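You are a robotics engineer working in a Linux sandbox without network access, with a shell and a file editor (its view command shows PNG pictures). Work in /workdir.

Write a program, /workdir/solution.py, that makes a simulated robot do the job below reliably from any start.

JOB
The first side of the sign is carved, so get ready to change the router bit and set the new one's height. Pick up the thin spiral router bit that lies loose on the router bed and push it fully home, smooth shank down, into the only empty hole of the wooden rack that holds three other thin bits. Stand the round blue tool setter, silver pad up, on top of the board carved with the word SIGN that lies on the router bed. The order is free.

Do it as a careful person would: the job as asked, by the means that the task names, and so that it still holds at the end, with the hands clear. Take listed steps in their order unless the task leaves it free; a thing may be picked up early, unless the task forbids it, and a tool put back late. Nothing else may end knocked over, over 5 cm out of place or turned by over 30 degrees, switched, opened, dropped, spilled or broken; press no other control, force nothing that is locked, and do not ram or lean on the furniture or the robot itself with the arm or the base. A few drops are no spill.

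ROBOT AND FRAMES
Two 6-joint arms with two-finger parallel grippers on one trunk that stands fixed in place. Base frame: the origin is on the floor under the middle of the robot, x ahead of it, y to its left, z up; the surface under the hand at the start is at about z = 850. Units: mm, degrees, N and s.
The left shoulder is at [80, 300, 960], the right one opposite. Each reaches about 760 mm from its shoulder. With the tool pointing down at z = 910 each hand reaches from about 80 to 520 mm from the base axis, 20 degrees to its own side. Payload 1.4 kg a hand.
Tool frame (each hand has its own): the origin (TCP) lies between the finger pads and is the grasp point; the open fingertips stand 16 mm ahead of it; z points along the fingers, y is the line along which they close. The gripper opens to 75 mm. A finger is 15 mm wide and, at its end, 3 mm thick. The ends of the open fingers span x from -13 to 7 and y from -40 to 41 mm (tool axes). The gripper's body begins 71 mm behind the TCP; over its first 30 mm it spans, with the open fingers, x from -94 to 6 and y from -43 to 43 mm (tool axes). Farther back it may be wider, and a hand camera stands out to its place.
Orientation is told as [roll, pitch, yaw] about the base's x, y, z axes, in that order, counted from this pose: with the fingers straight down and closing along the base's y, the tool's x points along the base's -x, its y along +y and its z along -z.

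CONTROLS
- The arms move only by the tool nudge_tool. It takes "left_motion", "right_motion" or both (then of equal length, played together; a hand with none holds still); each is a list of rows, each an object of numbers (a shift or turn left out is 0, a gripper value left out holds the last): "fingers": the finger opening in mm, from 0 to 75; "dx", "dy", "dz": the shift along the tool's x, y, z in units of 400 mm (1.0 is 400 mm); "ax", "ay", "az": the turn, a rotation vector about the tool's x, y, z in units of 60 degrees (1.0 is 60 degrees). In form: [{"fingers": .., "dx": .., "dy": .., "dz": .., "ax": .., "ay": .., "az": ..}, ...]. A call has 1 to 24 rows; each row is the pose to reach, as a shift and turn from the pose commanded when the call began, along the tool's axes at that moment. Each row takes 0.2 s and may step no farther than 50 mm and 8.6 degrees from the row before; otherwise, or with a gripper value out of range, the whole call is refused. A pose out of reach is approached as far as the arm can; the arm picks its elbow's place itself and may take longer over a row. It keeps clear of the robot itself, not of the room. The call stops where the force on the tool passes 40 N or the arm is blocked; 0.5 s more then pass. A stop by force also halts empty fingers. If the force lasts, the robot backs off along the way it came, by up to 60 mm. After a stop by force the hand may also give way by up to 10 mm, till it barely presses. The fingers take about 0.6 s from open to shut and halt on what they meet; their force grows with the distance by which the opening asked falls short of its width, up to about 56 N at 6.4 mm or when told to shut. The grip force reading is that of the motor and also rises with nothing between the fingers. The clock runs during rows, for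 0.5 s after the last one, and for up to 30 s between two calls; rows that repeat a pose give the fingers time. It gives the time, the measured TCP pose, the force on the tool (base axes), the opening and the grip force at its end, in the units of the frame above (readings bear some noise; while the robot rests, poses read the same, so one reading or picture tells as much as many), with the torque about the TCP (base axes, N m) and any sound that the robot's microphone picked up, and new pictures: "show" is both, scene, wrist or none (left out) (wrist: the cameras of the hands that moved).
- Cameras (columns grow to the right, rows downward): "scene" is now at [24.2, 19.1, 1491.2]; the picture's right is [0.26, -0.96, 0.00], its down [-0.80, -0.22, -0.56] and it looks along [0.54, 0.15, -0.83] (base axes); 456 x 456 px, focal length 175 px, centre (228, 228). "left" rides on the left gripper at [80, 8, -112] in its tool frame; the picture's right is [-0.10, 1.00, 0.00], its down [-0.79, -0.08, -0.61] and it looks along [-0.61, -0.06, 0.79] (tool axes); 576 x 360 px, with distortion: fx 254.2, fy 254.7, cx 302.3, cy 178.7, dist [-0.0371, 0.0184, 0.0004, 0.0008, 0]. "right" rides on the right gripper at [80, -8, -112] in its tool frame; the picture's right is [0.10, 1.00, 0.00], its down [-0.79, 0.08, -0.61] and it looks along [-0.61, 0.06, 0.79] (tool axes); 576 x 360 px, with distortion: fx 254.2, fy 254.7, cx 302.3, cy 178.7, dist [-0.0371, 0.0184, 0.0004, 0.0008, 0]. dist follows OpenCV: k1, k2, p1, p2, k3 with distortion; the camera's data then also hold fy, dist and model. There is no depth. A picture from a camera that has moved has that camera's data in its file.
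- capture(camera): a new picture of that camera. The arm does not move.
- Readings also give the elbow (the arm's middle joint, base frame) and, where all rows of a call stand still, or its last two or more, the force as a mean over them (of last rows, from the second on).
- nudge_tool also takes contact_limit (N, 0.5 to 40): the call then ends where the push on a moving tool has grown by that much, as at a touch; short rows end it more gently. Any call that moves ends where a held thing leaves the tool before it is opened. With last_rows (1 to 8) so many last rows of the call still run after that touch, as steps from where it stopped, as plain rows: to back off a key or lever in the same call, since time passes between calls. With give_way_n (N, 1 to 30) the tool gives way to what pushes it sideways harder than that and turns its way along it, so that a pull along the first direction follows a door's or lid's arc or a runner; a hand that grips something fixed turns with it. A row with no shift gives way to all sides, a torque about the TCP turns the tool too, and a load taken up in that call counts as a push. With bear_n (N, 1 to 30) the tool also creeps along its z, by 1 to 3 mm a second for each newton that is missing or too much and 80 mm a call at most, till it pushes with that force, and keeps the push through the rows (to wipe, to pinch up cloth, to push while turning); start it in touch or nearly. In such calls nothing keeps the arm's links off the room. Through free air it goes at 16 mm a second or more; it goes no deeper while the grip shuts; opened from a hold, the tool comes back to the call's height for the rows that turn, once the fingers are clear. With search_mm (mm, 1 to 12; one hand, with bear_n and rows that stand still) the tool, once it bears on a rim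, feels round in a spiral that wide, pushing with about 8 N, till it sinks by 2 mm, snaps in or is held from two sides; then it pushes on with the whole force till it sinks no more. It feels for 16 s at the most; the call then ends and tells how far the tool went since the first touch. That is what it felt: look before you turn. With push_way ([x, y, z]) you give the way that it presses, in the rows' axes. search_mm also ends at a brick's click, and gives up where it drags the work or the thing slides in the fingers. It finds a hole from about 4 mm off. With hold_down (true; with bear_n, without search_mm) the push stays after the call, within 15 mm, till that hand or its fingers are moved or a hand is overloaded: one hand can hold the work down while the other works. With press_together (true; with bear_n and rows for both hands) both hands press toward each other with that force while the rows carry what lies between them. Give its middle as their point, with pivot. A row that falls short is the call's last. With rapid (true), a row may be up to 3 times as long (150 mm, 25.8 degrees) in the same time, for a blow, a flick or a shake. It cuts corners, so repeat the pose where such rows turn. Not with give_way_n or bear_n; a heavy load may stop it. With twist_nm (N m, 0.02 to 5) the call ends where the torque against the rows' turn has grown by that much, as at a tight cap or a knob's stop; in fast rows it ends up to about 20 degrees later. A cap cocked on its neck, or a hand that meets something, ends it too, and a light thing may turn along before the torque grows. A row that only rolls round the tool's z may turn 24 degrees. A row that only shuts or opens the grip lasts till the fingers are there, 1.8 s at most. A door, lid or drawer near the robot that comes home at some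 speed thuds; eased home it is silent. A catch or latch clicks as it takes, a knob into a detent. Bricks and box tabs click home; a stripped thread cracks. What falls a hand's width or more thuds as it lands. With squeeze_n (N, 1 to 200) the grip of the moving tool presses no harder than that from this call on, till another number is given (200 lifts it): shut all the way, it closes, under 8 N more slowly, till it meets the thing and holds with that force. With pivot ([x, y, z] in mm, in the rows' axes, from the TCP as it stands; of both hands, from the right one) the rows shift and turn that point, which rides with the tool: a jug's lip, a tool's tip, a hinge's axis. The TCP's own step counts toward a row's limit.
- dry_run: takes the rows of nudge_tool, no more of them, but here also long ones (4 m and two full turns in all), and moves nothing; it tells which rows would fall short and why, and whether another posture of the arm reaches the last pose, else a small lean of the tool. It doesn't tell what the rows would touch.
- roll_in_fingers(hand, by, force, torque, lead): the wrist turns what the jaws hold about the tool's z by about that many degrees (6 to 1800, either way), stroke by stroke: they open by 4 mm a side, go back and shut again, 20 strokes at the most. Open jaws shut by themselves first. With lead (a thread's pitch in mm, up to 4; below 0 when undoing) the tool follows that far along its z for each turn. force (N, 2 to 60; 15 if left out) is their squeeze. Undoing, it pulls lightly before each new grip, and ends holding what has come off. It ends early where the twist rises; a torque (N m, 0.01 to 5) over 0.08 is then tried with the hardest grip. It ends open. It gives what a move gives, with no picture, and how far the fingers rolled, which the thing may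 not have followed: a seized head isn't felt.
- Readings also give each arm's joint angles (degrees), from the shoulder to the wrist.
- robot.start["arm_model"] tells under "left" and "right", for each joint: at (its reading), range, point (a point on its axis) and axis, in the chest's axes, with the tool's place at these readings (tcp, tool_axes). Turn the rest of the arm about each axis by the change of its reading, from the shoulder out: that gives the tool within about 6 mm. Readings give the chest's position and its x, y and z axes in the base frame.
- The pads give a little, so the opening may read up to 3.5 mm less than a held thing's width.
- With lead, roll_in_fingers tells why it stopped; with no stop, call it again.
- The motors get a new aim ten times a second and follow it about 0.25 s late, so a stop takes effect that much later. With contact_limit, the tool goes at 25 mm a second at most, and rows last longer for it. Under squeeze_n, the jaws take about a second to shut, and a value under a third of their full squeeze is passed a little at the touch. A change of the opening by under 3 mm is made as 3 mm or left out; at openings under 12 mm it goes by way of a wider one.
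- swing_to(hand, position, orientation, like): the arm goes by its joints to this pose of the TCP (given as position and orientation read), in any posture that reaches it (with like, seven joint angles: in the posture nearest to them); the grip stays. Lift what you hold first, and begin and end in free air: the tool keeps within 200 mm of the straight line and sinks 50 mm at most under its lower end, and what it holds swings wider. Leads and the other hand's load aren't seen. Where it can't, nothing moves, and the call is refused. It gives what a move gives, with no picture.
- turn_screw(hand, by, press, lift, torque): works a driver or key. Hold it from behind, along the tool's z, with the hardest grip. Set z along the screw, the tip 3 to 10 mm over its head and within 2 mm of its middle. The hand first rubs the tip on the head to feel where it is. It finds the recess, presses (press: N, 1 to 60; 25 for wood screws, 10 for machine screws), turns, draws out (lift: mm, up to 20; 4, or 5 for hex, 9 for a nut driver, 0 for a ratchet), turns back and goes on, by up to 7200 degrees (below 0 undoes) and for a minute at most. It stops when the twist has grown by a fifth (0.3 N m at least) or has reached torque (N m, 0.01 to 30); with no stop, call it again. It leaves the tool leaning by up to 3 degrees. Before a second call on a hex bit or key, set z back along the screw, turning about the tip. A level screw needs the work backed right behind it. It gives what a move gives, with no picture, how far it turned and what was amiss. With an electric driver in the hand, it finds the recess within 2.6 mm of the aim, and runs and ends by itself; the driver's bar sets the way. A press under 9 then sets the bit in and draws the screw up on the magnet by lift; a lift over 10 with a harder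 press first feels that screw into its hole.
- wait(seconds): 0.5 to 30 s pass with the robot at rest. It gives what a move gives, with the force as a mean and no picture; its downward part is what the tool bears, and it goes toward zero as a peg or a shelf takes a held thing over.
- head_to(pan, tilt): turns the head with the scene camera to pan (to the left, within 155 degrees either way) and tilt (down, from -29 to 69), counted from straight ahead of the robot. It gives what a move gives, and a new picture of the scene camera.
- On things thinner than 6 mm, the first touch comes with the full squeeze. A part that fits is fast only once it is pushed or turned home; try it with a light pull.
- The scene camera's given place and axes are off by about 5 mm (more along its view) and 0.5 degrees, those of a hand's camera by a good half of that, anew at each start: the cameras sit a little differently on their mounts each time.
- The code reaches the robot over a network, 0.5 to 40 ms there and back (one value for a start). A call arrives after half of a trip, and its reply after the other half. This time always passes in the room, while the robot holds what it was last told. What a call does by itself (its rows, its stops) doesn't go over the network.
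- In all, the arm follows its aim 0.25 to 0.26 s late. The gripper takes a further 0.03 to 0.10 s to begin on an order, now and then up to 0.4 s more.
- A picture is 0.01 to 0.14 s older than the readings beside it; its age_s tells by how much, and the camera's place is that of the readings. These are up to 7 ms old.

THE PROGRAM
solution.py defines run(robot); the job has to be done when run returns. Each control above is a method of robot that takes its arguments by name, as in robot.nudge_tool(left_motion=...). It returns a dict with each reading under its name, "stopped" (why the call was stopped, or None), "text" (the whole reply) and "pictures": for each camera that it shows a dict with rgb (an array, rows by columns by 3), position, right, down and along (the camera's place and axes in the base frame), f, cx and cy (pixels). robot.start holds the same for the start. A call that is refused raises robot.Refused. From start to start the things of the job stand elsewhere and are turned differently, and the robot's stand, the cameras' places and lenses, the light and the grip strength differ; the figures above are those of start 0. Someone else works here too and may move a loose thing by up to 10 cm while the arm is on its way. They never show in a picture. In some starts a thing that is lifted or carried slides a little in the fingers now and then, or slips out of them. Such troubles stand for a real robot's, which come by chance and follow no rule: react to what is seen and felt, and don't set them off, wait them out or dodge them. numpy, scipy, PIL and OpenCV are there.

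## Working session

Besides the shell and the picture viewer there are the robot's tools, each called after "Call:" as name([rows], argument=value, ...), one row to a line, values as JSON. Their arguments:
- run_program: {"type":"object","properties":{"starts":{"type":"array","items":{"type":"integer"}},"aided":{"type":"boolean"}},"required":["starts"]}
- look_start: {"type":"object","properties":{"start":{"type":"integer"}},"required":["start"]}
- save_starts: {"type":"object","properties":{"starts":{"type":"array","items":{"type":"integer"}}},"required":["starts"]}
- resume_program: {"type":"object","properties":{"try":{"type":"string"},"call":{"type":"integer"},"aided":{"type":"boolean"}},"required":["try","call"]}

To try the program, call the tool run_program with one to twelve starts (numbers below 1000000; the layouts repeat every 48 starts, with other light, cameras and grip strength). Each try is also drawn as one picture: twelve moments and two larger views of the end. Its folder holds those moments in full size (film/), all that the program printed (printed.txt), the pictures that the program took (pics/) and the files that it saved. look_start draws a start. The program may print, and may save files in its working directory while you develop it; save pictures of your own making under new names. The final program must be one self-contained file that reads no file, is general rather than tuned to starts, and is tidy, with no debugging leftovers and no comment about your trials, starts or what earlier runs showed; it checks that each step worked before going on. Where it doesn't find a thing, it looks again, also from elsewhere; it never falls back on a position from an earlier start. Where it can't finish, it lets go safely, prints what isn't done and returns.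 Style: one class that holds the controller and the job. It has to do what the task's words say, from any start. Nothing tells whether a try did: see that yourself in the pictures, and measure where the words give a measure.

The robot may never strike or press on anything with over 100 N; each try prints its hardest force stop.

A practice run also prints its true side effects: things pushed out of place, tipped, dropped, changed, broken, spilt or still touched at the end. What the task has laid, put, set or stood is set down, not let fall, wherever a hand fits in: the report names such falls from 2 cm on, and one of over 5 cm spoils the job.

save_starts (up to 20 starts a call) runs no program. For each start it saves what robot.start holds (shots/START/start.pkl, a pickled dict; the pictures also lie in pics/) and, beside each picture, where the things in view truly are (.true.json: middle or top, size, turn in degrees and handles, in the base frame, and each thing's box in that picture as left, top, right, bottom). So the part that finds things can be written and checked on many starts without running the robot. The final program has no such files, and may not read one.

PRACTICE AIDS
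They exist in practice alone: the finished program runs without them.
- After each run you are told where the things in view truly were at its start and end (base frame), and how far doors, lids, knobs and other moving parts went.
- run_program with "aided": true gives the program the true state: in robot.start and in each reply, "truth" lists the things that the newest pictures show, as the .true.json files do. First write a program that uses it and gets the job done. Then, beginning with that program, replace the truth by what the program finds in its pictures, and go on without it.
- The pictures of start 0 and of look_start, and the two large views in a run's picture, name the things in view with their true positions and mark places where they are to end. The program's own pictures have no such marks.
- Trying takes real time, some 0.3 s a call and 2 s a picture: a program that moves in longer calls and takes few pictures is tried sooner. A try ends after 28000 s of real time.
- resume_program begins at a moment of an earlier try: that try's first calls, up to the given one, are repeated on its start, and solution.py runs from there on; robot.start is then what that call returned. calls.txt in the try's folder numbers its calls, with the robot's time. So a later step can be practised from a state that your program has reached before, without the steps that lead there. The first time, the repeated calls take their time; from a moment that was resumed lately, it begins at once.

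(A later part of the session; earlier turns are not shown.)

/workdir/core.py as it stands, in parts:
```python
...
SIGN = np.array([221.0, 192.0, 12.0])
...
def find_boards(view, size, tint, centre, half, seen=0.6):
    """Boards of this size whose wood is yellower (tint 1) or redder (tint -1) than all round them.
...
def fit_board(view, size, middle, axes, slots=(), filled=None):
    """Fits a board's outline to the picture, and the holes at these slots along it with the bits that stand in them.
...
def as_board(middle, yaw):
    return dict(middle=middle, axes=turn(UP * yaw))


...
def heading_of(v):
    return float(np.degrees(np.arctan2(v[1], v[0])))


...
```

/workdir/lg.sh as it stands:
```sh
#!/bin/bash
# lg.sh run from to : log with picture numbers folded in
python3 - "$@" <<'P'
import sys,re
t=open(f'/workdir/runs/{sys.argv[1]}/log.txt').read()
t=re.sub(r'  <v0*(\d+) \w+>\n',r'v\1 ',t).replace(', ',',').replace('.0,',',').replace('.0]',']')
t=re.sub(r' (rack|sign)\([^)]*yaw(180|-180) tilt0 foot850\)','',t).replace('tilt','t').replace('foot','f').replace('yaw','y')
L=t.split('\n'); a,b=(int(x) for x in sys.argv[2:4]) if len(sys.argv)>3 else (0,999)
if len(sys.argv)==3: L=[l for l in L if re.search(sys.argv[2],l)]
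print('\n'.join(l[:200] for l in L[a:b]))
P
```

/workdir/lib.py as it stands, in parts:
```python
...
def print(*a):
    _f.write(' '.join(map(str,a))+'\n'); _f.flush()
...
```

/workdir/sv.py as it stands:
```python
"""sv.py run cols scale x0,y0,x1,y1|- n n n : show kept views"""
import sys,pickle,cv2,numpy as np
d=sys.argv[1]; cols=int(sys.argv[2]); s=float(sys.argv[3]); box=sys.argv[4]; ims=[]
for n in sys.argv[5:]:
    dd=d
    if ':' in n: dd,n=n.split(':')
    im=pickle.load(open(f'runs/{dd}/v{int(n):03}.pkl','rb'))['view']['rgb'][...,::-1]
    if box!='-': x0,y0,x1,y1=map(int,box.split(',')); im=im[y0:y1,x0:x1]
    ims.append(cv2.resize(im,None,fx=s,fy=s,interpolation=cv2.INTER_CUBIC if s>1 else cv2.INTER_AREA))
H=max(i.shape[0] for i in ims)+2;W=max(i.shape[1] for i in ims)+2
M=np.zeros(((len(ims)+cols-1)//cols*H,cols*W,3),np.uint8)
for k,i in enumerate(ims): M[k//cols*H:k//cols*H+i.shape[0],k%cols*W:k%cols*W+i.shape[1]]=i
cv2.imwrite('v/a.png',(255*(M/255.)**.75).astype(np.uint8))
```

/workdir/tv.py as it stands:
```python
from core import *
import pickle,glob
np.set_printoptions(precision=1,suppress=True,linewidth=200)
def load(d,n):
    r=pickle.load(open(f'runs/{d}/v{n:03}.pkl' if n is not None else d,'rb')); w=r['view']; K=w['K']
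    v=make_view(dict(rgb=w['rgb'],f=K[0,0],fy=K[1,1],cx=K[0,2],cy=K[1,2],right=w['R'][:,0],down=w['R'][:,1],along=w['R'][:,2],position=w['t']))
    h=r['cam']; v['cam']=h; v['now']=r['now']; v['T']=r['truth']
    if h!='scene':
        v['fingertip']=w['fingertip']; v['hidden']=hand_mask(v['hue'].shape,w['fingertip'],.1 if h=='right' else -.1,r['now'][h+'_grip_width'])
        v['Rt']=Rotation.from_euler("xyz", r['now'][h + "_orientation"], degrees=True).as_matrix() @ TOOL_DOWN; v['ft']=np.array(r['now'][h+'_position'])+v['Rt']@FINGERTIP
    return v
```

Call:
run_program(starts=[1,2,4,6,8,9], aided=true)

```text
start 1: the program ran to its end; ended at 472 s after 454 calls; force stops 0; side effects: none; picture: runs/029_start1/film.png
truly, at the start (base frame, mm): front bit rack hole top [480.0, -328.0, 854.0], turned 180.0 degrees; tool setter middle [554.0, 141.0, 858.0], turned -54.0 degrees; carved sign middle [478.0, 378.0, 856.0], turned -54.0 degrees; bit rack middle [480.0, -370.0, 860.0], turned 180.0 degrees; tool setter pad middle [554.0, 141.0, 868.0], slid to -0.0 (shut 0.0, open 3.0); pin block middle [655.0, -175.0, 860.0], turned -90.0 degrees; collet spanner middle [673.0, -398.0, 852.0], turned 0.0 degrees; forward jog key middle [620.0, -503.0, 903.0], slid to -0.0 (shut 0.0, open 3.0); left jog key middle [645.0, -476.0, 903.0], slid to -0.0 (shut 0.0, open 3.0); wing nut middle [659.0, 121.0, 876.0], turned -90.0 degrees; hold-down clamp middle [661.0, 121.0, 860.0], turned 91.0 degrees; clamp bolt middle [659.0, 121.0, 863.0], turned -90.0 degrees; down jog key middle [616.0, -558.0, 903.0], slid to -0.0 (shut 0.0, open 3.0); right jog key middle [645.0, -530.0, 903.0], slid to -0.0 (shut 0.0, open 3.0); back jog key middle [670.0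, -503.0, 903.0], slid to -0.0 (shut 0.0, open 3.0); marker pen middle [744.0, -278.0, 859.0], turned -84.0 degrees
truly, at the end (base frame, mm): spiral router bit middle [481.0, -331.0, 873.0], turned 176.0 degrees; front bit rack hole top [480.0, -331.0, 854.0], turned -180.0 degrees; tool setter middle [479.0, 383.0, 870.0], turned 7.0 degrees; carved sign middle [479.0, 378.0, 856.0], turned -53.0 degrees; fine router bit middle [481.0, -415.0, 873.0], turned -180.0 degrees; ball-nose router bit middle [481.0, -387.0, 873.0], turned -180.0 degrees; engraving router bit middle [480.0, -359.0, 873.0], turned -180.0 degrees; bit rack middle [480.0, -373.0, 860.0], turned -180.0 degrees; tool setter pad middle [479.0, 383.0, 880.0], slid to -0.0 (shut 0.0, open 3.0); forward jog key middle [620.0, -503.0, 903.0], slid to -0.0 (shut 0.0, open 3.0)
truly, parts that move: tool setter pad slides from 0 (shut) to 3 (open) mm: -0 at the start, -0 to -0 on the way, -0 at the end; forward jog key slides from 0 (shut) to 3 (open) mm: -0 at the start, -0 to -0 on the way, -0 at the end; left jog key slides from 0 (shut) to 3 (open) mm: -0 at the start, -0 to -0 on the way, -0 at the end; down jog key slides from 0 (shut) to 3 (open) mm: -0 at the start, -0 to -0 on the way, -0 at the end; right jog key slides from 0 (shut) to 3 (open) mm: -0 at the start, -0 to -0 on the way, -0 at the end; back jog key slides from 0 (shut) to 3 (open) mm: -0 at the start, -0 to -0 on the way, -0 at the end; home key slides from 0 (shut) to 3 (open) mm: -0 at the start, -0 to -0 on the way, -0 at the end; up jog key slides from 0 (shut) to 3 (open) mm: -0 at the start, -0 to -0 on the way, -0 at the end

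start 2: the program ran to its end; ended at 369 s after 337 calls; force stops 0; side effects: none; picture: runs/029_start2/film.png
truly, at the start (base frame, mm): spiral router bit middle [469.0, -180.0, 852.0], turned 90.0 degrees; front bit rack hole top [480.0, -278.0, 854.0], turned 180.0 degrees; tool setter middle [465.0, 67.0, 858.0], turned 118.0 degrees; carved sign middle [412.0, 303.0, 856.0], turned 110.0 degrees; engraving router bit middle [480.0, -306.0, 873.0], turned 180.0 degrees; bit rack middle [480.0, -320.0, 860.0], turned 180.0 degrees; ball-nose router bit middle [480.0, -334.0, 873.0], turned 180.0 degrees; tool setter pad middle [465.0, 67.0, 868.0], slid to -0.0 (shut 0.0, open 3.0); forward jog key middle [620.0, -453.0, 903.0], slid to -0.0 (shut 0.0, open 3.0); left jog key middle [645.0, -426.0, 903.0], slid to -0.0 (shut 0.0, open 3.0); locating pin middle [610.0, -125.0, 876.0], turned -90.0 degrees; collet spanner middle [673.0, -348.0, 852.0], turned 0.0 degrees; hold-down clamp middle [661.0, 171.0, 860.0], turned 91.0 degrees; down jog key middle [616.0, -508.0, 903.0], slid to -0.0 (shut 0.0, open 3.0); locating pin middle [640.0, -125.0, 876.0], turned -90.0 degrees; right jog key middle [645.0, -480.0, 903.0], slid to -0.0 (shut 0.0, open 3.0)
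truly, at the end (base frame, mm): spiral router bit middle [480.0, -279.0, 873.0], turned 90.0 degrees; front bit rack hole top [480.0, -279.0, 854.0], turned -180.0 degrees; tool setter middle [408.0, 306.0, 870.0], turned 154.0 degrees; carved sign middle [412.0, 303.0, 856.0], turned 110.0 degrees; tool setter pad middle [408.0, 306.0, 880.0], slid to -0.0 (shut 0.0, open 3.0); fine router bit middle [480.0, -363.0, 873.0], turned -180.0 degrees; ball-nose router bit middle [480.0, -335.0, 873.0], turned -180.0 degrees; bit rack middle [480.0, -321.0, 860.0], turned -180.0 degrees; engraving router bit middle [480.0, -307.0, 873.0], turned -180.0 degrees; down jog key middle [616.0, -508.0, 903.0], slid to -0.0 (shut 0.0, open 3.0); forward jog key middle [620.0, -453.0, 903.0], slid to -0.0 (shut 0.0, open 3.0)
truly, parts that move: tool setter pad slides from 0 (shut) to 3 (open) mm: -0 at the start, -0 to -0 on the way, -0 at the end; forward jog key slides from 0 (shut) to 3 (open) mm: -0 at the start, -0 to -0 on the way, -0 at the end; left jog key slides from 0 (shut) to 3 (open) mm: -0 at the start, -0 to -0 on the way, -0 at the end; down jog key slides from 0 (shut) to 3 (open) mm: -0 at the start, -0 to -0 on the way, -0 at the end; right jog key slides from 0 (shut) to 3 (open) mm: -0 at the start, -0 to -0 on the way, -0 at the end; home key slides from 0 (shut) to 3 (open) mm: -0 at the start, -0 to -0 on the way, -0 at the end; program dial turns from 0 (shut) to 180 (open) degrees: 180 at the start, 180 to 180 on the way, 180 at the end; back jog key slides from 0 (shut) to 3 (open) mm: -0 at the start, -0 to -0 on the way, -0 at the end

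start 4: the program ran to its end; ended at 484 s after 461 calls; force stops 0; side effects: none; picture: runs/029_start4/film.png
truly, at the start (base frame, mm): spiral router bit middle [469.0, -180.0, 852.0], turned 90.0 degrees; front bit rack hole top [480.0, -278.0, 854.0], turned 180.0 degrees; tool setter middle [487.0, 70.0, 858.0], turned -86.0 degrees; carved sign middle [414.0, 439.0, 856.0], turned 66.0 degrees; engraving router bit middle [480.0, -306.0, 873.0], turned 180.0 degrees; bit rack middle [480.0, -320.0, 860.0], turned 180.0 degrees; ball-nose router bit middle [480.0, -334.0, 873.0], turned 180.0 degrees; tool setter pad middle [487.0, 70.0, 868.0], slid to -0.0 (shut 0.0, open 3.0); forward jog key middle [620.0, -453.0, 903.0], slid to -0.0 (shut 0.0, open 3.0); locating pin middle [610.0, -125.0, 876.0], turned -90.0 degrees; collet spanner middle [673.0, -348.0, 852.0], turned 0.0 degrees; hold-down clamp middle [661.0, 171.0, 860.0], turned 91.0 degrees; down jog key middle [616.0, -508.0, 903.0], slid to -0.0 (shut 0.0, open 3.0); locating pin middle [640.0, -125.0, 876.0], turned -90.0 degrees; right jog key middle [645.0, -480.0, 903.0], slid to -0.0 (shut 0.0, open 3.0); pin block middle [655.0, -125.0, 860.0], turned -90.0 degrees
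truly, at the end (base frame, mm): front bit rack hole top [479.0, -281.0, 854.0], turned -179.0 degrees; tool setter middle [416.0, 439.0, 870.0], turned -22.0 degrees; carved sign middle [414.0, 439.0, 856.0], turned 66.0 degrees; tool setter pad middle [416.0, 439.0, 880.0], slid to -0.0 (shut 0.0, open 3.0); fine router bit middle [480.0, -365.0, 873.0], turned -179.0 degrees; ball-nose router bit middle [480.0, -337.0, 873.0], turned -179.0 degrees; bit rack middle [479.0, -323.0, 860.0], turned -179.0 degrees; engraving router bit middle [479.0, -309.0, 873.0], turned -179.0 degrees; down jog key middle [616.0, -508.0, 903.0], slid to -0.0 (shut 0.0, open 3.0); forward jog key middle [620.0, -453.0, 903.0], slid to -0.0 (shut 0.0, open 3.0)
truly, parts that move: tool setter pad slides from 0 (shut) to 3 (open) mm: -0 at the start, -0 to -0 on the way, -0 at the end; forward jog key slides from 0 (shut) to 3 (open) mm: -0 at the start, -0 to -0 on the way, -0 at the end; down jog key slides from 0 (shut) to 3 (open) mm: -0 at the start, -0 to -0 on the way, -0 at the end; right jog key slides from 0 (shut) to 3 (open) mm: -0 at the start, -0 to -0 on the way, -0 at the end; home key slides from 0 (shut) to 3 (open) mm: -0 at the start, -0 to -0 on the way, -0 at the end; up jog key slides from 0 (shut) to 3 (open) mm: -0 at the start, -0 to -0 on the way, -0 at the end; left jog key slides from 0 (shut) to 3 (open) mm: -0 at the start, -0 to -0 on the way, -0 at the end; back jog key slides from 0 (shut) to 3 (open) mm: -0 at the start, -0 to -0 on the way, -0 at the end

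start 6: the program ran to its end; ended at 355 s after 323 calls; force stops 0; side effects: none; picture: runs/029_start6/film.png
truly, at the start (base frame, mm): front bit rack hole top [480.0, -278.0, 854.0], turned 180.0 degrees; tool setter middle [528.0, 107.0, 858.0], turned -98.0 degrees; carved sign middle [463.0, 277.0, 856.0], turned 170.0 degrees; engraving router bit middle [480.0, -306.0, 873.0], turned 180.0 degrees; bit rack middle [480.0, -320.0, 860.0], turned 180.0 degrees; ball-nose router bit middle [480.0, -334.0, 873.0], turned 180.0 degrees; tool setter pad middle [528.0, 107.0, 868.0], slid to -0.0 (shut 0.0, open 3.0); forward jog key middle [620.0, -453.0, 903.0], slid to -0.0 (shut 0.0, open 3.0); left jog key middle [645.0, -426.0, 903.0], slid to -0.0 (shut 0.0, open 3.0); locating pin middle [610.0, -125.0, 876.0], turned -90.0 degrees; collet spanner middle [673.0, -348.0, 852.0], turned 0.0 degrees; hold-down clamp middle [661.0, 171.0, 860.0], turned 91.0 degrees; down jog key middle [616.0, -508.0, 903.0], slid to -0.0 (shut 0.0, open 3.0); locating pin middle [640.0, -125.0, 876.0], turned -90.0 degrees; right jog key middle [645.0, -480.0, 903.0], slid to -0.0 (shut 0.0, open 3.0); back jog key middle [670.0, -453.0, 903.0], slid to -0.0 (shut 0.0, open 3.0)
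truly, at the end (base frame, mm): spiral router bit middle [415.0, -219.0, 851.0], turned 107.0 degrees; front bit rack hole top [480.0, -278.0, 854.0], turned 180.0 degrees; tool setter middle [483.0, 280.0, 870.0], turned -77.0 degrees; carved sign middle [463.0, 277.0, 856.0], turned 170.0 degrees; fine router bit middle [480.0, -362.0, 873.0], turned 180.0 degrees; ball-nose router bit middle [480.0, -334.0, 873.0], turned 180.0 degrees; bit rack middle [480.0, -320.0, 860.0], turned 180.0 degrees; engraving router bit middle [480.0, -306.0, 873.0], turned 180.0 degrees; tool setter pad middle [483.0, 280.0, 880.0], slid to -0.0 (shut 0.0, open 3.0); down jog key middle [616.0, -508.0, 903.0], slid to -0.0 (shut 0.0, open 3.0); forward jog key middle [620.0, -453.0, 903.0], slid to -0.0 (shut 0.0, open 3.0)
truly, parts that move: tool setter pad slides from 0 (shut) to 3 (open) mm: -0 at the start, -0 to -0 on the way, -0 at the end; forward jog key slides from 0 (shut) to 3 (open) mm: -0 at the start, -0 to -0 on the way, -0 at the end; left jog key slides from 0 (shut) to 3 (open) mm: -0 at the start, -0 to -0 on the way, -0 at the end; down jog key slides from 0 (shut) to 3 (open) mm: -0 at the start, -0 to -0 on the way, -0 at the end; right jog key slides from 0 (shut) to 3 (open) mm: -0 at the start, -0 to -0 on the way, -0 at the end; back jog key slides from 0 (shut) to 3 (open) mm: -0 at the start, -0 to -0 on the way, -0 at the end; program dial turns from 0 (shut) to 180 (open) degrees: 180 at the start, 180 to 180 on the way, 180 at the end; pause key slides from 0 (shut) to 3 (open) mm: -0 at the start, -0 to -0 on the way, -0 at the end
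Not done: the spiral bit is not home in the rack (the rack is not seen under the bit).

start 8: the program ran to its end; ended at 325 s after 299 calls; force stops 0; side effects: none; picture: runs/029_start8/film.png
truly, at the start (base frame, mm): spiral router bit middle [519.0, -130.0, 852.0], turned 90.0 degrees; front bit rack hole top [530.0, -228.0, 854.0], turned 180.0 degrees; tool setter middle [443.0, 172.0, 858.0], turned -143.0 degrees; carved sign middle [556.0, 372.0, 856.0], turned -10.0 degrees; ball-nose router bit middle [530.0, -284.0, 873.0], turned 180.0 degrees; tool setter pad middle [443.0, 172.0, 868.0], slid to -0.0 (shut 0.0, open 3.0); bit rack middle [530.0, -270.0, 860.0], turned 180.0 degrees; engraving router bit middle [530.0, -256.0, 873.0], turned 180.0 degrees; down jog key middle [666.0, -458.0, 903.0], slid to -0.0 (shut 0.0, open 3.0); hold-down clamp middle [711.0, 221.0, 860.0], turned 91.0 degrees; collet spanner middle [723.0, -298.0, 852.0], turned 0.0 degrees; locating pin middle [660.0, -75.0, 876.0], turned -90.0 degrees; home key middle [749.0, -403.0, 903.0], slid to -0.0 (shut 0.0, open 3.0); locating pin middle [690.0, -75.0, 876.0], turned -90.0 degrees; pin block middle [705.0, -75.0, 860.0], turned -90.0 degrees; locating pin middle [720.0, -75.0, 876.0], turned -90.0 degrees
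truly, at the end (base frame, mm): front bit rack hole top [529.0, -229.0, 854.0], turned -179.0 degrees; tool setter middle [559.0, 370.0, 870.0], turned -116.0 degrees; carved sign middle [556.0, 372.0, 856.0], turned -10.0 degrees; fine router bit middle [530.0, -313.0, 873.0], turned -180.0 degrees; bit rack middle [530.0, -271.0, 860.0], turned -179.0 degrees; tool setter pad middle [559.0, 370.0, 880.0], slid to -0.0 (shut 0.0, open 3.0)
truly, parts that move: tool setter pad slides from 0 (shut) to 3 (open) mm: -0 at the start, -0 to -0 on the way, -0 at the end; down jog key slides from 0 (shut) to 3 (open) mm: -0 at the start, -0 to -0 on the way, -0 at the end; home key slides from 0 (shut) to 3 (open) mm: -0 at the start, -0 to -0 on the way, -0 at the end; program dial turns from 0 (shut) to 180 (open) degrees: 180 at the start, 180 to 180 on the way, 180 at the end; forward jog key slides from 0 (shut) to 3 (open) mm: -0 at the start, -0 to -0 on the way, -0 at the end; right jog key slides from 0 (shut) to 3 (open) mm: -0 at the start, -0 to -0 on the way, -0 at the end; up jog key slides from 0 (shut) to 3 (open) mm: -0 at the start, -0 to -0 on the way, -0 at the end; left jog key slides from 0 (shut) to 3 (open) mm: -0 at the start, -0 to -0 on the way, -0 at the end

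start 9: the program ran to its end; ended at 201 s after 178 calls; force stops 0; side effects: none; picture: runs/029_start9/film.png
truly, at the start (base frame, mm): spiral router bit middle [469.0, -180.0, 852.0], turned 90.0 degrees; front bit rack hole top [480.0, -278.0, 854.0], turned 180.0 degrees; tool setter middle [392.0, 103.0, 858.0], turned 10.0 degrees; carved sign middle [486.0, 447.0, 856.0], turned 140.0 degrees; engraving router bit middle [480.0, -306.0, 873.0], turned 180.0 degrees; bit rack middle [480.0, -320.0, 860.0], turned 180.0 degrees; ball-nose router bit middle [480.0, -334.0, 873.0], turned 180.0 degrees; tool setter pad middle [392.0, 103.0, 868.0], slid to -0.0 (shut 0.0, open 3.0); forward jog key middle [620.0, -453.0, 903.0], slid to -0.0 (shut 0.0, open 3.0); locating pin middle [610.0, -125.0, 876.0], turned -90.0 degrees; left jog key middle [645.0, -426.0, 903.0], slid to -0.0 (shut 0.0, open 3.0); collet spanner middle [673.0, -348.0, 852.0], turned 0.0 degrees; hold-down clamp middle [661.0, 171.0, 860.0], turned 91.0 degrees; locating pin middle [640.0, -125.0, 876.0], turned -90.0 degrees; down jog key middle [616.0, -508.0, 903.0], slid to -0.0 (shut 0.0, open 3.0); right jog key middle [645.0, -480.0, 903.0], slid to -0.0 (shut 0.0, open 3.0)
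truly, at the end (base frame, mm): front bit rack hole top [479.0, -279.0, 854.0], turned -179.0 degrees; tool setter middle [495.0, 439.0, 870.0], turned 68.0 degrees; carved sign middle [486.0, 446.0, 856.0], turned 140.0 degrees; fine router bit middle [480.0, -363.0, 873.0], turned -179.0 degrees; tool setter pad middle [495.0, 439.0, 880.0], slid to -0.0 (shut 0.0, open 3.0); ball-nose router bit middle [480.0, -335.0, 873.0], turned -179.0 degrees; bit rack middle [479.0, -321.0, 860.0], turned -179.0 degrees; engraving router bit middle [479.0, -307.0, 873.0], turned -179.0 degrees; down jog key middle [616.0, -508.0, 903.0], slid to -0.0 (shut 0.0, open 3.0); forward jog key middle [620.0, -453.0, 903.0], slid to -0.0 (shut 0.0, open 3.0)
truly, parts that move: tool setter pad slides from 0 (shut) to 3 (open) mm: -0 at the start, -0 to -0 on the way, -0 at the end; forward jog key slides from 0 (shut) to 3 (open) mm: -0 at the start, -0 to -0 on the way, -0 at the end; left jog key slides from 0 (shut) to 3 (open) mm: -0 at the start, -0 to -0 on the way, -0 at the end; down jog key slides from 0 (shut) to 3 (open) mm: -0 at the start, -0 to -0 on the way, -0 at the end; right jog key slides from 0 (shut) to 3 (open) mm: -0 at the start, -0 to -0 on the way, -0 at the end; back jog key slides from 0 (shut) to 3 (open) mm: -0 at the start, -0 to -0 on the way, -0 at the end; home key slides from 0 (shut) to 3 (open) mm: -0 at the start, -0 to -0 on the way, -0 at the end; up jog key slides from 0 (shut) to 3 (open) mm: -0 at the start, -0 to -0 on the way, -0 at the end
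```

```bash
cd /workdir && for s in 1 2 4 6 8 9; do echo == $s; ./lg.sh 029_start$s 'lying|top|peck|TROU|depth|home|height|laid|range|end ft' | cut -c1-130 | sed 's/,-\?0.[0-9]*\] aim/] aim/'; done
```

```text
== 1
range 0.756 145.568
range 0.574 144.627
range 0.934 144.798
range 0.571 143.806
TROUBLE the left arm stopped: stopped in row 12 (left hand): the held thing left the tool; the commanded pose is now the measured 
range 0.871 144.263
range 0.944 145.051
range 0.453 144.176
range 0.928 144.808
range 0.747 142.018
range 0.991 142.048
lying [[3.11,-0.63,-5.35],[-23.64,-0.95,21.19]]
top [483.2,-324.8,866.7] seen [482.2,-332.1,868.3]
 [196s] top ft [485,-324.6,898.4] [4.8,47.3,111.8] w 1.4  bit(479,-323,889 y178 t179 f870)
peck 0 off [-0.5,4.9] aim [0,-0,0] z 866.709 height -0.601
peck 1 off [0.92,0.99] aim [0,-0,0] z 866.247 height -1.768
peck 2 off [0.74,0.35] aim [-0.07,-0.12,0] z 866.063 height -2.799
peck 3 off [1.96,-0.19] aim [-0.07,-0.12,0] z 866.15 height -1.183
peck 4 off [0.01,-1.23] aim [-0.12,0.07,0] z 866.231 height 0.159
peck 5 off [0.92,0.78] aim [-0.22,0.05,0] z 866.083 height -1.467
peck 6 off [0.57,0.08] aim [-0.27,0.24,0] z 866.143 height -1.945
peck 7 off [-0.16,-0.19] aim [-0.33,0.85,0] z 866.365 height -1.774
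peck 8 off [-0.96,0.73] aim [-0.23,0.87,0] z 866.252 height -0.57
peck 9 off [0.58,1.46] aim [-0.2,0.77,0] z 866.341 height -0.942
peck 10 off [0.33,1.54] aim [-0.27,0.65,0] z 866.243 height -0.206
peck 11 off [0.45,0.59] aim [-0.4,0.72,0] z 865.994 height -3.739
peck 12 off [-0.29,1.16] aim [0.52,-0.79,0] z 866.401 height -2.687
depth 17.105 [0.3,-1.06,0.01] -0.16 [1.3,1.2,6.1]
 [455s] home ft [486,-334.3,880.9] [0.7,48.5,109] w 1.4  bit(480,-332,873 y179 t176 f854)
range 0.713 143.224
height 24.0
 [468s] end ft [487.4,-375.5,958.8] [0.4,-9.5,-10.9] w 74.5  bit(481,-331,873 y176 t180 f854)
== 2
range 0.952 151.974
range 0.962 151.771
range 0.965 151.786
TROUBLE a place is out of the left hand's reach
range 0.729 155.83
range 0.73 158.351
range 0.492 150.282
range 0.804 151.968
range 0.978 150.412
lying [[4.55,4.25,-5.95],[-24.47,3.5,18.58]]
top [481.2,-263,868.9] seen [480.1,-270.3,869.3]
 [148s] top ft [481.1,-263.5,899.7] [-1.1,52,113.4] w 1.3  bit(481,-273,889 y90 t178 f870)
peck 0 off [1.07,6.04] aim [0,-0,0] z 868.94 height -1.711
peck 1 off [0.54,0.41,0] aim [-0.1,-0.27,0] z 868.922 height -1.93
peck 2 off [0.33,-1.63] aim [-0.14,-0.17,0] z 868.916 height -1.141
peck 3 off [0.6,-0.76] aim [-0.31,0.19,0] z 869.02 height -2.473
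peck 4 off [1.45,-1.09] aim [-0.31,0.19,0] z 868.681 height -1.603
peck 5 off [0.62,0.93] aim [-0.27,0.1,0] z 868.776 height -0.862
peck 6 off [1.58,2.26] aim [-0.27,0.1,0] z 869.186 height -1.19
peck 7 off [0.01,-0.13,0] aim [-0.52,0.64,0] z 869.071 height -1.243
peck 8 off [0.32,-0.57] aim [-0.56,0.73,0] z 869.06 height -1.959
peck 9 off [0.34,-0.28] aim [-0.56,0.73,0] z 868.895 height -1.044
depth 13.928 [-0.4,1.48,-0.02] -1.314 [0.4,1.7,8.1]
 [352s] home ft [479.5,-269.3,885.8] [-3.3,51.1,112.1] w 1.3  bit(479,-279,876 y90 t178 f857)
range 0.964 150.437
height 23.0
 [365s] end ft [482.4,-310.5,962] [0.2,-9.5,-1.6] w 75.1  bit(480,-279,873 y90 t180 f854)
== 4
range 0.954 146.318
range 0.951 146.339
range 0.847 145.234
range 0.965 146.553
range 0.653 146.122
range 0.866 146.083
range 0.888 144.951
lying [[4.88,1.14,-6.86],[-22.47,0.75,19.26]]
top [482.3,-272.6,866.1] seen [481.6,-280.4,864.7]
 [160s] top ft [484.2,-272.9,895.7] [4.7,47.2,118] w 1.3  bit(478,-273,889 y-179 t179 f870)
peck 0 off [-1,4.91] aim [0,-0,0] z 866.142 height 0.629
peck 1 off [0.71,1.22] aim [0,-0,0] z 865.982 height -0.258
peck 2 off [-0.02,-0.27,0] aim [-0.22,0.56,0] z 865.929 height -1.572
peck 3 off [0.28,-0.43,-0] aim [-0.35,0.62,0] z 865.919 height 1.343
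peck 4 off [0.33,0.35] aim [-0.51,0.77,0] z 865.93 height -1.505
peck 5 off [1.42,1.09] aim [-0.51,0.77,0] z 865.761 height 0.926
peck 6 off [-1.01,-0.59] aim [-0.51,0.77,0] z 866.077 height 0.694
peck 7 off [-0.91,0.03] aim [-0.46,0.9,0] z 865.904 height 2.218
peck 8 off [-1.41,0.51] aim [-0.36,0.93,0] z 866.182 height 0.678
peck 9 off [0.32,1.36] aim [-0.46,0.9,0] z 865.811 height -0.95
peck 10 off [-0.32,0.61,0] aim [0.47,-1.21,0] z 865.807 height 0.757
peck 11 off [0.4,-1.43] aim [-0.64,1.36,0] z 865.707 height 2.038
peck 12 off [-0.74,0.41] aim [-0.67,1.45,0] z 865.829 height 0.738
peck 13 off [-0.21,1.6] aim [0.83,-0.75,0] z 865.807 height 0.217
peck 14 off [0.74,-0.3] aim [-0.1,-1.11,0] z 865.713 height 0.127
peck 15 off [1.51,-0.6] aim [-0.1,-1.11,0] z 865.609 height 1.036
depth 16.365 [0.44,-0.64,-0.01] 0.345 [0,-0.4,5.4]
 [467s] home ft [484.3,-282.7,878.9] [1,48.3,115.3] w 1.3  bit(479,-281,873 y-175 t176 f854) rack(480,-323,860 y-179 t0 f850)
range 0.732 145.271
height 25.0
 [480s] end ft [485.4,-322.8,957.7] [0.2,-9.4,-3.1] w 74.9  bit(479,-281,873 y-175 t180 f854) rack(479,-323,860 y-179 t0 f850)
== 6
range 0.676 144.376
range 0.981 145.142
range 0.548 144.904
range 0.879 144.103
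range 0.974 150.0
lying [[4.26,-1.73,-5.7],[-24.78,-1.78,18.75]]
TROUBLE the rack is not seen under the bit
 [178s] laid ft [387.7,-222.8,884.5] [0,-37.8,14.1] w 15.8  bit(415,-220,851 y107 t90 f849)
range 0.939 149.7
lying [[3.76,-1.45,-5.09],[-25.9,-0.45,18.85]]
TROUBLE the rack is not seen under the bit
 [263s] laid ft [386.7,-221.6,882.2] [0.1,-38.1,13.9] w 15.8  bit(416,-219,851 y107 t90 f849)
range 0.951 149.974
lying [[3.72,-1.02,-5.07],[-25.94,-0.03,18.95]]
TROUBLE the rack is not seen under the bit
 [350s] laid ft [387.3,-223.3,882.2] [-0.2,-37.7,14.3] w 15.8  bit(415,-219,851 y107 t90 f849)
== 8
range 0.989 148.433
range 0.966 148.225
range 0.502 137.492
range 0.899 148.039
range 0.702 146.44
TROUBLE the setter is not seen standing in the middle of the sign
range 0.699 148.395
range 0.963 148.082
range 0.745 147.018
range 0.986 146.203
lying [[5.31,-0.04,-6.55],[-23.81,-1.04,17.87]]
top [530.8,-217.1,872.1] seen [529.7,-224.7,874.8]
 [154s] top ft [530.6,-218.2,901.9] [-2.4,51.4,118.4] w 1.4  bit(531,-223,889 y-171 t178 f870)
peck 0 off [1.81,5.41] aim [0,-0,0] z 872.147 height -1.167
peck 1 off [-0.42,1.43] aim [0.05,-0.09,0] z 872.164 height -1.576
peck 2 off [-0.12,-0.3,0] aim [-0.12,0.39,0] z 871.99 height -0.332
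peck 3 off [-0.39,-0.24] aim [0.1,0.41,0] z 872.107 height -1.099
peck 4 off [0.51,1.01] aim [0.59,-0.58,0] z 872.331 height -2.562
peck 5 off [1.54,-0.36] aim [0.5,-0.63,0] z 872.376 height -0.826
peck 6 off [0.52,-0.44] aim [-0.45,0.55,0] z 872.249 height -0.897
depth 16.992 [0.6,-0.16,0.01] -0.02 [-5.3,-3,8.2]
 [306s] home ft [529.1,-226.2,885] [-3.3,50.6,118] w 1.4  bit(530,-230,873 y-169 t177 f854) rack(530,-272,860 y-179 t0 f850)
range 0.701 146.997
height 23.0
 [320s] end ft [521.1,-266.7,963.6] [0.3,-15.5,4.1] w 75.0  bit(530,-229,873 y-169 t180 f854) rack(530,-271,860 y-179 t0 f850)
== 9
range 0.969 145.244
range 0.937 145.294
range 0.469 140.609
TROUBLE the left arm stopped: stopped in row 2 (left hand): the held thing left the tool; the commanded pose is now the measured o
range 0.702 138.424
range 0.855 145.463
range 0.494 142.61
range 0.981 150.361
lying [[4.74,0.17,-6.57],[-22.96,0.38,19.08]]
top [480.1,-275.6,861.4] seen [479.8,-283.5,860.4]
 [152s] top ft [481.1,-277.3,891.2] [0.5,46.7,115.3] w 1.3  bit(480,-273,889 y-132 t179 f870)
peck 0 off [0.25,6.04] aim [0,-0,0] z 861.408 height 0.766
depth 17.1 [1.11,-0.44,-0.04] 1.149 [-5.5,-3.6,5.4]
 [184s] home ft [481.1,-286,874.1] [-3,47.8,112.6] w 1.3  bit(479,-280,873 y-131 t178 f854)
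range 0.907 150.36
height 24.0
 [197s] end ft [485.2,-325.8,951.1] [0.3,-6.2,-3.7] w 74.9  bit(479,-279,873 y-131 t180 f854) rack(479,-321,860 y-179 t0 f850)
```

```bash
cd /workdir && ./lg.sh 029_start6 'rack|refit|square|^v[0-9]* t ' | head -16 | cut -c1-170
```

```text
v7 rack places [[476.9,-306.9,870],[637.8,-115,870],[716.1,-143.9,870]]
v8 rack [[488,-314.8,870.1],[0.47,0.63,0.66,-0.04],[0.84,0.8,0.76,0.71],-0.046]
v14 racking [33.027,-66] 49.899
 [145s] over rack ft [467.1,-273.1,950] [-0.7,49.8,113.3] w 1.4  bit(477,-273,941 y-127 t173 f922)
v15 rack [[473.3,-313.1,862.2],[0.41,0.54,2.21,-0.17],[0.72,0.79,0,-0.23],-0.045]
TROUBLE the rack is not seen under the bit
rack places [[488,-314.8,870.1]]
v16 rack [[492.1,-316.3,871.6],[0.45,0.61,0.68,-0.04],[0.82,0.77,0.77,0.73],-0.044]
v20 racking [33.139,-66] 51.098
 [229s] over rack ft [472.2,-276.2,951] [-0.5,51.2,113.8] w 1.3  bit(483,-275,941 y-133 t174 f922)
v21 rack [[473.9,-313.9,860.4],[0.4,0.58,-0,-0],[0.75,0.75,-0,-0],-0.043]
TROUBLE the rack is not seen under the bit
rack places [[492.1,-316.3,871.6]]
v22 rack [[494.7,-316.6,873.1],[0.5,0.64,0.67,-0.07],[0.8,0.8,0.77,0.8],-0.047]
v27 racking [32.816,-66] 51.002
 [316s] over rack ft [473.5,-276.1,952.6] [-0.7,51.2,113.6] w 1.4  bit(484,-274,943 y-128 t174 f924)
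```

```bash
cd /workdir && python3 sv.py 029_start6 3 1.5 160,30,440,260 15 21 28 029_start1:21 029_start2:16 029_start9:15; for s in 1 2 4 8 9; do ./lg.sh 029_start$s 'over rack|^v[0-9]* rack \[' | tail -3 | head -2| cut -c1-150; done
```

```text
 [171s] over rack ft [444.6,-323.4,947.8] [0.8,45.2,108.5] w 1.4  bit(439,-321,938 y177 t175 f919)
v20 rack [[479.4,-373.9,865.8],[0.4,0.54,0.58,-0.07],[0.66,0.68,0.64,0.56],-0.047]
 [128s] over rack ft [457.7,-278.2,946.3] [-0.1,49.7,114.3] w 1.3  bit(457,-287,935 y90 t179 f916)
v16 rack [[481.2,-309.5,873.5],[0.57,0.66,0.77,-0.2],[0.89,0.9,0.84,0.91],-0.042]
 [140s] over rack ft [450.8,-278,945.2] [-0.1,46.4,113.9] w 1.3  bit(445,-277,938 y-180 t176 f919)
v15 rack [[481.7,-321.2,865],[0.5,0.66,0.66,-0.09],[0.82,0.79,0.73,0.81],-0.048]
 [131s] over rack ft [508,-234.8,946.9] [1.2,49.9,121.1] w 1.4  bit(508,-239,934 y-172 t177 f915)
v17 rack [[530.2,-264.4,875.2],[0.59,0.71,0.73,-0.21],[0.9,0.86,0.8,0.9],-0.048]
 [132s] over rack ft [457.4,-276.5,948.2] [-0.8,47.6,113.4] w 1.3  bit(456,-272,945 y-132 t177 f926)
v17 rack [[475.5,-319.2,867.6],[0.55,0.74,0.84,1.24],[0.82,0.69,0.36,0],-0.038]
```

View /workdir/v/a.png

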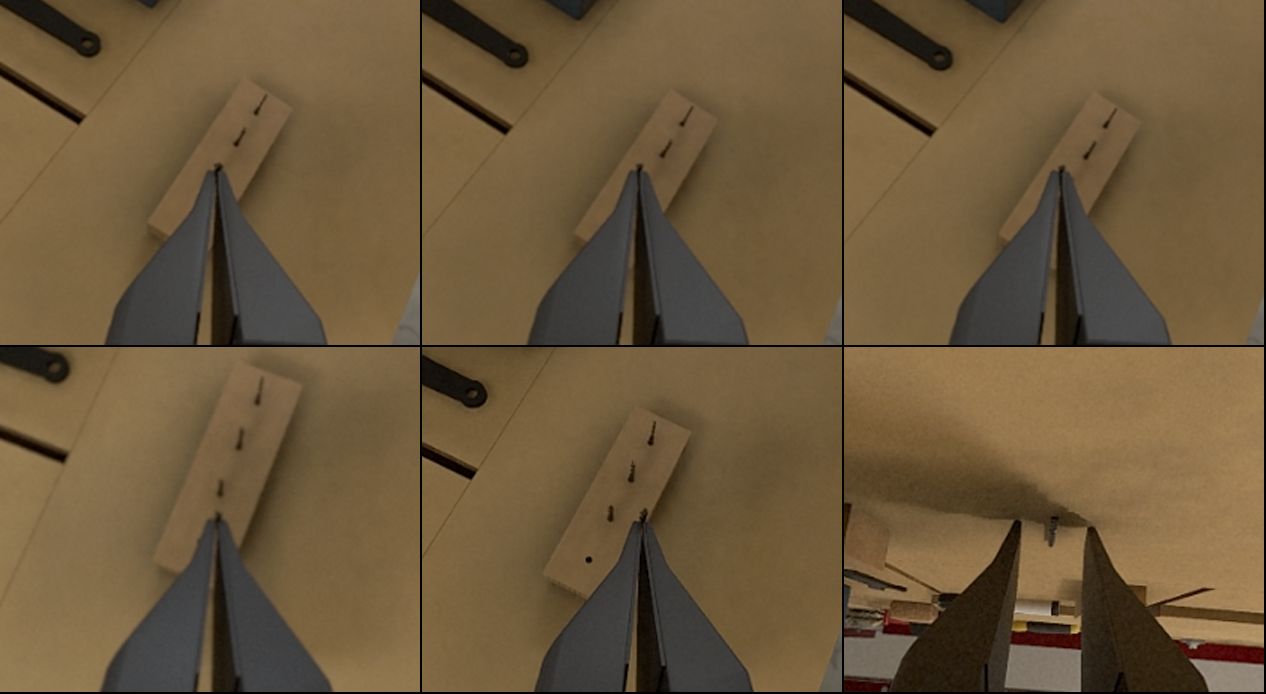

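```bash
cd /workdir && ./lg.sh 029_start2 0 22 | grep -v press | cut -c1-180; echo; ./lg.sh 029_start8 0 26 | grep -v press| cut -c1-180; echo;  ./lg.sh 029_start1 'gripped|trouble|TROU' | cut -c1-180;  ./lg.sh 029_start9 'gripped|trouble|TROU|set down' | cut -c1-180
```

```text
v1 signs [[0.041,[414.3,306,862],110],[0.015,[580.5,521.5,862],90]] spots [[456,68,850],[664,176,850]]
range 0.952 151.974
v2 setter seen [472.6,54.5,854.6] from [456,68,850]
lean 12
range 0.962 151.771
v3 over setter [554.3,12,859.9] from [472.6,54.5,854.6]
range 0.965 151.786
v4 over setter [566.6,15.8,866.4] from [554.3,12,859.9]
TROUBLE a place is out of the left hand's reach
 [22s] trouble ft [549.3,16.3,896.1] [0.1,-26,-31.6] w 75.1  setter(553,21,858 y121 t0 f850) sign(412,303,856 y110 t0 f850)
v5 signs [[0.044,[414.3,306,862],110],[0.016,[572.8,521.5,862],90]] spots [[540,20,850],[652,172,850]]
range 0.729 155.83
v6 setter seen [558.9,7.7,862] from [540,20,850]
lean 32
range 0.73 158.351
v7 over setter [556.7,13.5,861.6] from [558.9,7.7,862]
range 0.492 150.282
v8 at setter [552.4,13.9,859.6] touch [553.9,14.3,859.4]
 [57s] touch ft [553.9,14.3,859.4] [-0.3,-31.6,-31.4] w 75.1  setter(553,21,858 y121 t0 f850) sign(412,303,856 y110 t0 f850)
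 [59s] gripped ft [551.9,9.8,858.8] [-1.4,-32.1,-31.4] w 52.4  setter(551,18,858 y120 t0 f850) sign(412,303,856 y110 t0 f850)
v9 sign seen [[420.1,305,863.2],0.047,[-2.71,0.73]] from [414.3,306,862]

v1 signs [[0.059,[572.3,386,862],170],[0.018,[642,621,862],90]] spots [[444,176,850],[720,228,850],[804,-180,850]]
range 0.989 148.433
v2 setter seen [438.6,179.2,839.1] from [444,176,850]
lean 20
range 0.966 148.225
v3 over setter [445.6,175.9,841.7] from [438.6,179.2,839.1]
range 0.502 137.492
v4 at setter [447.6,174.6,841.6] touch [441,177.9,845.7]
 [33s] touch ft [441,177.9,845.7] [0.4,-21.2,-18.6] w 74.9  setter(443,172,858 y-143 t0 f850) sign(556,372,856 y-10 t0 f850)
 [35s] gripped ft [442.6,177.8,845.5] [0.5,-21.6,-18.6] w 52.9  setter(444,174,858 y-143 t0 f850) sign(556,372,856 y-10 t0 f850)
v5 sign seen [[550.9,370.9,850.9],0.054,[3.26,-1.54]] from [572.3,386,862]
aim [554.8,366.6,854.3]
 [56s] set down ft [557.4,367.1,857] [-0.1,-22.8,7.9] w 52.8  setter(559,370,870 y-116 t1 f862) sign(556,372,856 y-10 t0 f850)
range 0.899 148.039
v6 sign seen [[523.4,345.7,879],0.037,[1.39,0.44]] from [558.8,367.2,854.3]
range 0.702 146.44
v7 sign seen [[518.5,337.3,885.7],0.044,[5.49,-2.65]] from [525.9,346.5,879.7]
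setter off the middle [28.78,0.11,0]
 [65s] checked ft [452.6,338.7,1009.5] [0.1,-14.4,6] w 74.8  setter(559,370,870 y-116 t0 f862) sign(556,372,856 y-10 t0 f850)
TROUBLE the setter is not seen standing in the middle of the sign
 [65s] trouble ft [452.6,338.7,1009.5] [0.1,-14.4,6] w 74.8  setter(559,370,870 y-116 t0 f862) sign(556,372,856 y-10 t0 f850)
v8 signs [[0.055,[572.3,386,862],170],[0.017,[642,627,862],85]] spots [[568,380,850],[720,228,850],[800,-184,850]]
range 0.699 148.395
v9 setter seen [555.8,371.2,851] from [568,380,850]

 [40s] gripped ft [524.2,46.8,849.5] [-1.7,-20.7,-29.1] w 52.6  setter(526,42,858 y-57 t0 f850) sign(478,378,856 y-54 t0 f850)
TROUBLE the left arm stopped: stopped in row 12 (left hand): the held thing left the tool; the commanded pose is now the measured one
 [45s] trouble ft [464.1,342,981.9] [0.1,-10.3,6.1] w 0.0  setter(483,302,870 y-5 t0 f862) sign(479,378,856 y-53 t0 f850)
 [72s] gripped ft [476.8,295.2,861] [-1.2,-3.8,-0.8] w 52.9  setter(483,294,870 y-6 t0 f862) sign(479,378,856 y-53 t0 f850)
 [36s] gripped ft [393.8,103.7,850.8] [1,-8.7,-32.5] w 52.6  setter(395,108,858 y11 t0 f850) sign(486,447,856 y140 t0 f850)
TROUBLE the left arm stopped: stopped in row 2 (left hand): the held thing left the tool; the commanded pose is now the measured one
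 [45s] trouble ft [485.3,449,885.8] [0.2,-7,20.2] w 0.0  setter(495,439,870 y68 t0 f862) sign(486,446,856 y140 t0 f850)
```

```bash
cd /workdir && sed -n 270,290p src/d_job.py; ./lg.sh 029_start8 25 32 | grep -v press| cut -c1-180; python3 sv.py 029_start8 2 1.1 - 5 6 7 10
```

```text
            raise RuntimeError("the sign is not to be seen")
        self.sign = as_board(*signs[0][1:])
        self.grip("left", 75)
        for spot in spots[:3]:
            view = self.look_at("left", spot, 130, [0, 15, -15][attempt % 3])
            foot = find_setter(view)
            log("setter seen", foot, "from", spot)
            if foot is not None and self.on_bed(foot, -25):
                break
        else:
            raise RuntimeError("the setter is not to be seen")
        if np.linalg.norm(foot - self.sign["middle"]) < 50 and self.setter_is_on_sign():
            return
        places = [np.r_[place[:2], BED + 45] for place in (foot, self.sign["middle"])]
        self.setter_lean = max(self.least_lean("left", p + 15 * level(self.facing("left", p)), self.facing("left", p)) for p in places)
        log("lean", self.setter_lean)
        self.take_setter(foot)
        rep(self, "gripped", "left")
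        self.see_sign()
        self.set_setter_down(self.sign["middle"])
        if not self.setter_is_on_sign():
v9 setter seen [555.8,371.2,851] from [568,380,850]
range 0.963 148.082
v10 sign seen [[547,373.7,851.9],0.055,[2.94,0.02]] from [572.3,386,862]
setter off the middle [-6.1,1.69,0]
 [79s] checked ft [496.9,372.9,991.3] [0.4,-18.1,9.8] w 74.8  setter(559,370,870 y-116 t0 f862) sign(556,372,856 y-10 t0 f850)
v11 rack places [[531,-265.2,870],[693.4,-66.5,870],[659.5,-241.2,870]]
range 0.745 147.018
```

View /workdir/v/a.png

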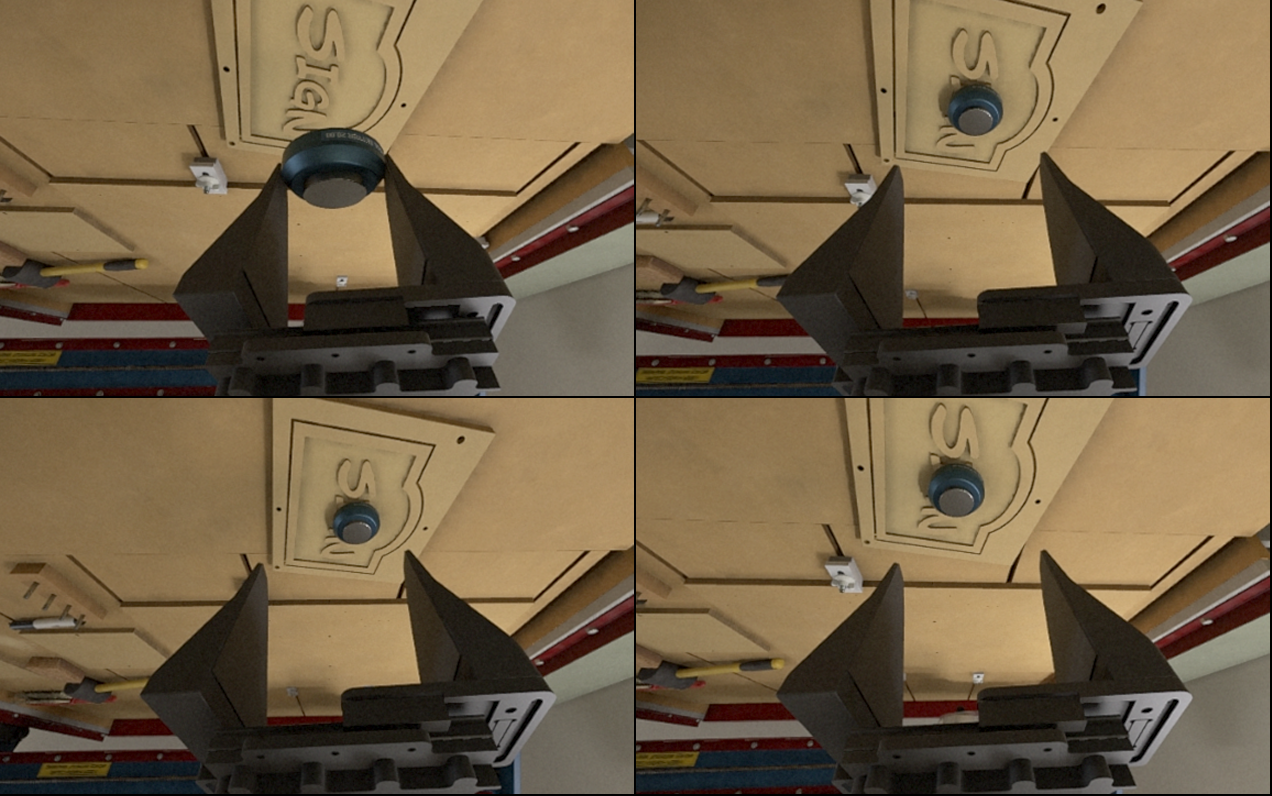

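```bash
cd /workdir && cat > t_sign.py <<'E'
from tv import *
for n,exp in ((6,[558.8,367.2,854.3]),(7,[525.9,346.5,879.7]),(10,[572.3,386,862])):
    v=load('029_start8',n); exp=np.array(exp)
    bs=find_boards(v,SIGN,1,exp,140,seen=.35); print(n,[(round(b[0],3),b[1],b[2]) for b in bs[:3]])
    for yaw in (bs[0][2],bs[0][2]+90):
        s=as_board(bs[0][1],yaw)
        for _ in range(2): s=fit_board(v,SIGN,s['middle'],s['axes'])
        print('   ',yaw,s['middle'],round(heading_of(s['axes'][:,0])),round(s['tint'],3))
E
python3 t_sign.py
```

```text
6 [(0.04, array([550.6, 397.8, 862. ]), 80.0)]
    80.0 [523.2 342.4 882.1] 81 0.037
    170.0 [548.5 371.5 851.9] 171 0.056
7 [(0.045, array([539.1, 365.5, 862. ]), 80.0)]
    80.0 [519.2 338.4 884.4] 81 0.042
    170.0 [546.  372.5 849.8] 171 0.055
10 [(0.04, array([550.2, 374.5, 862. ]), 150.0)]
    150.0 [547.  373.7 852. ] 170 0.055
    240.0 [538.3 352.4 867. ] -100 0.037
```

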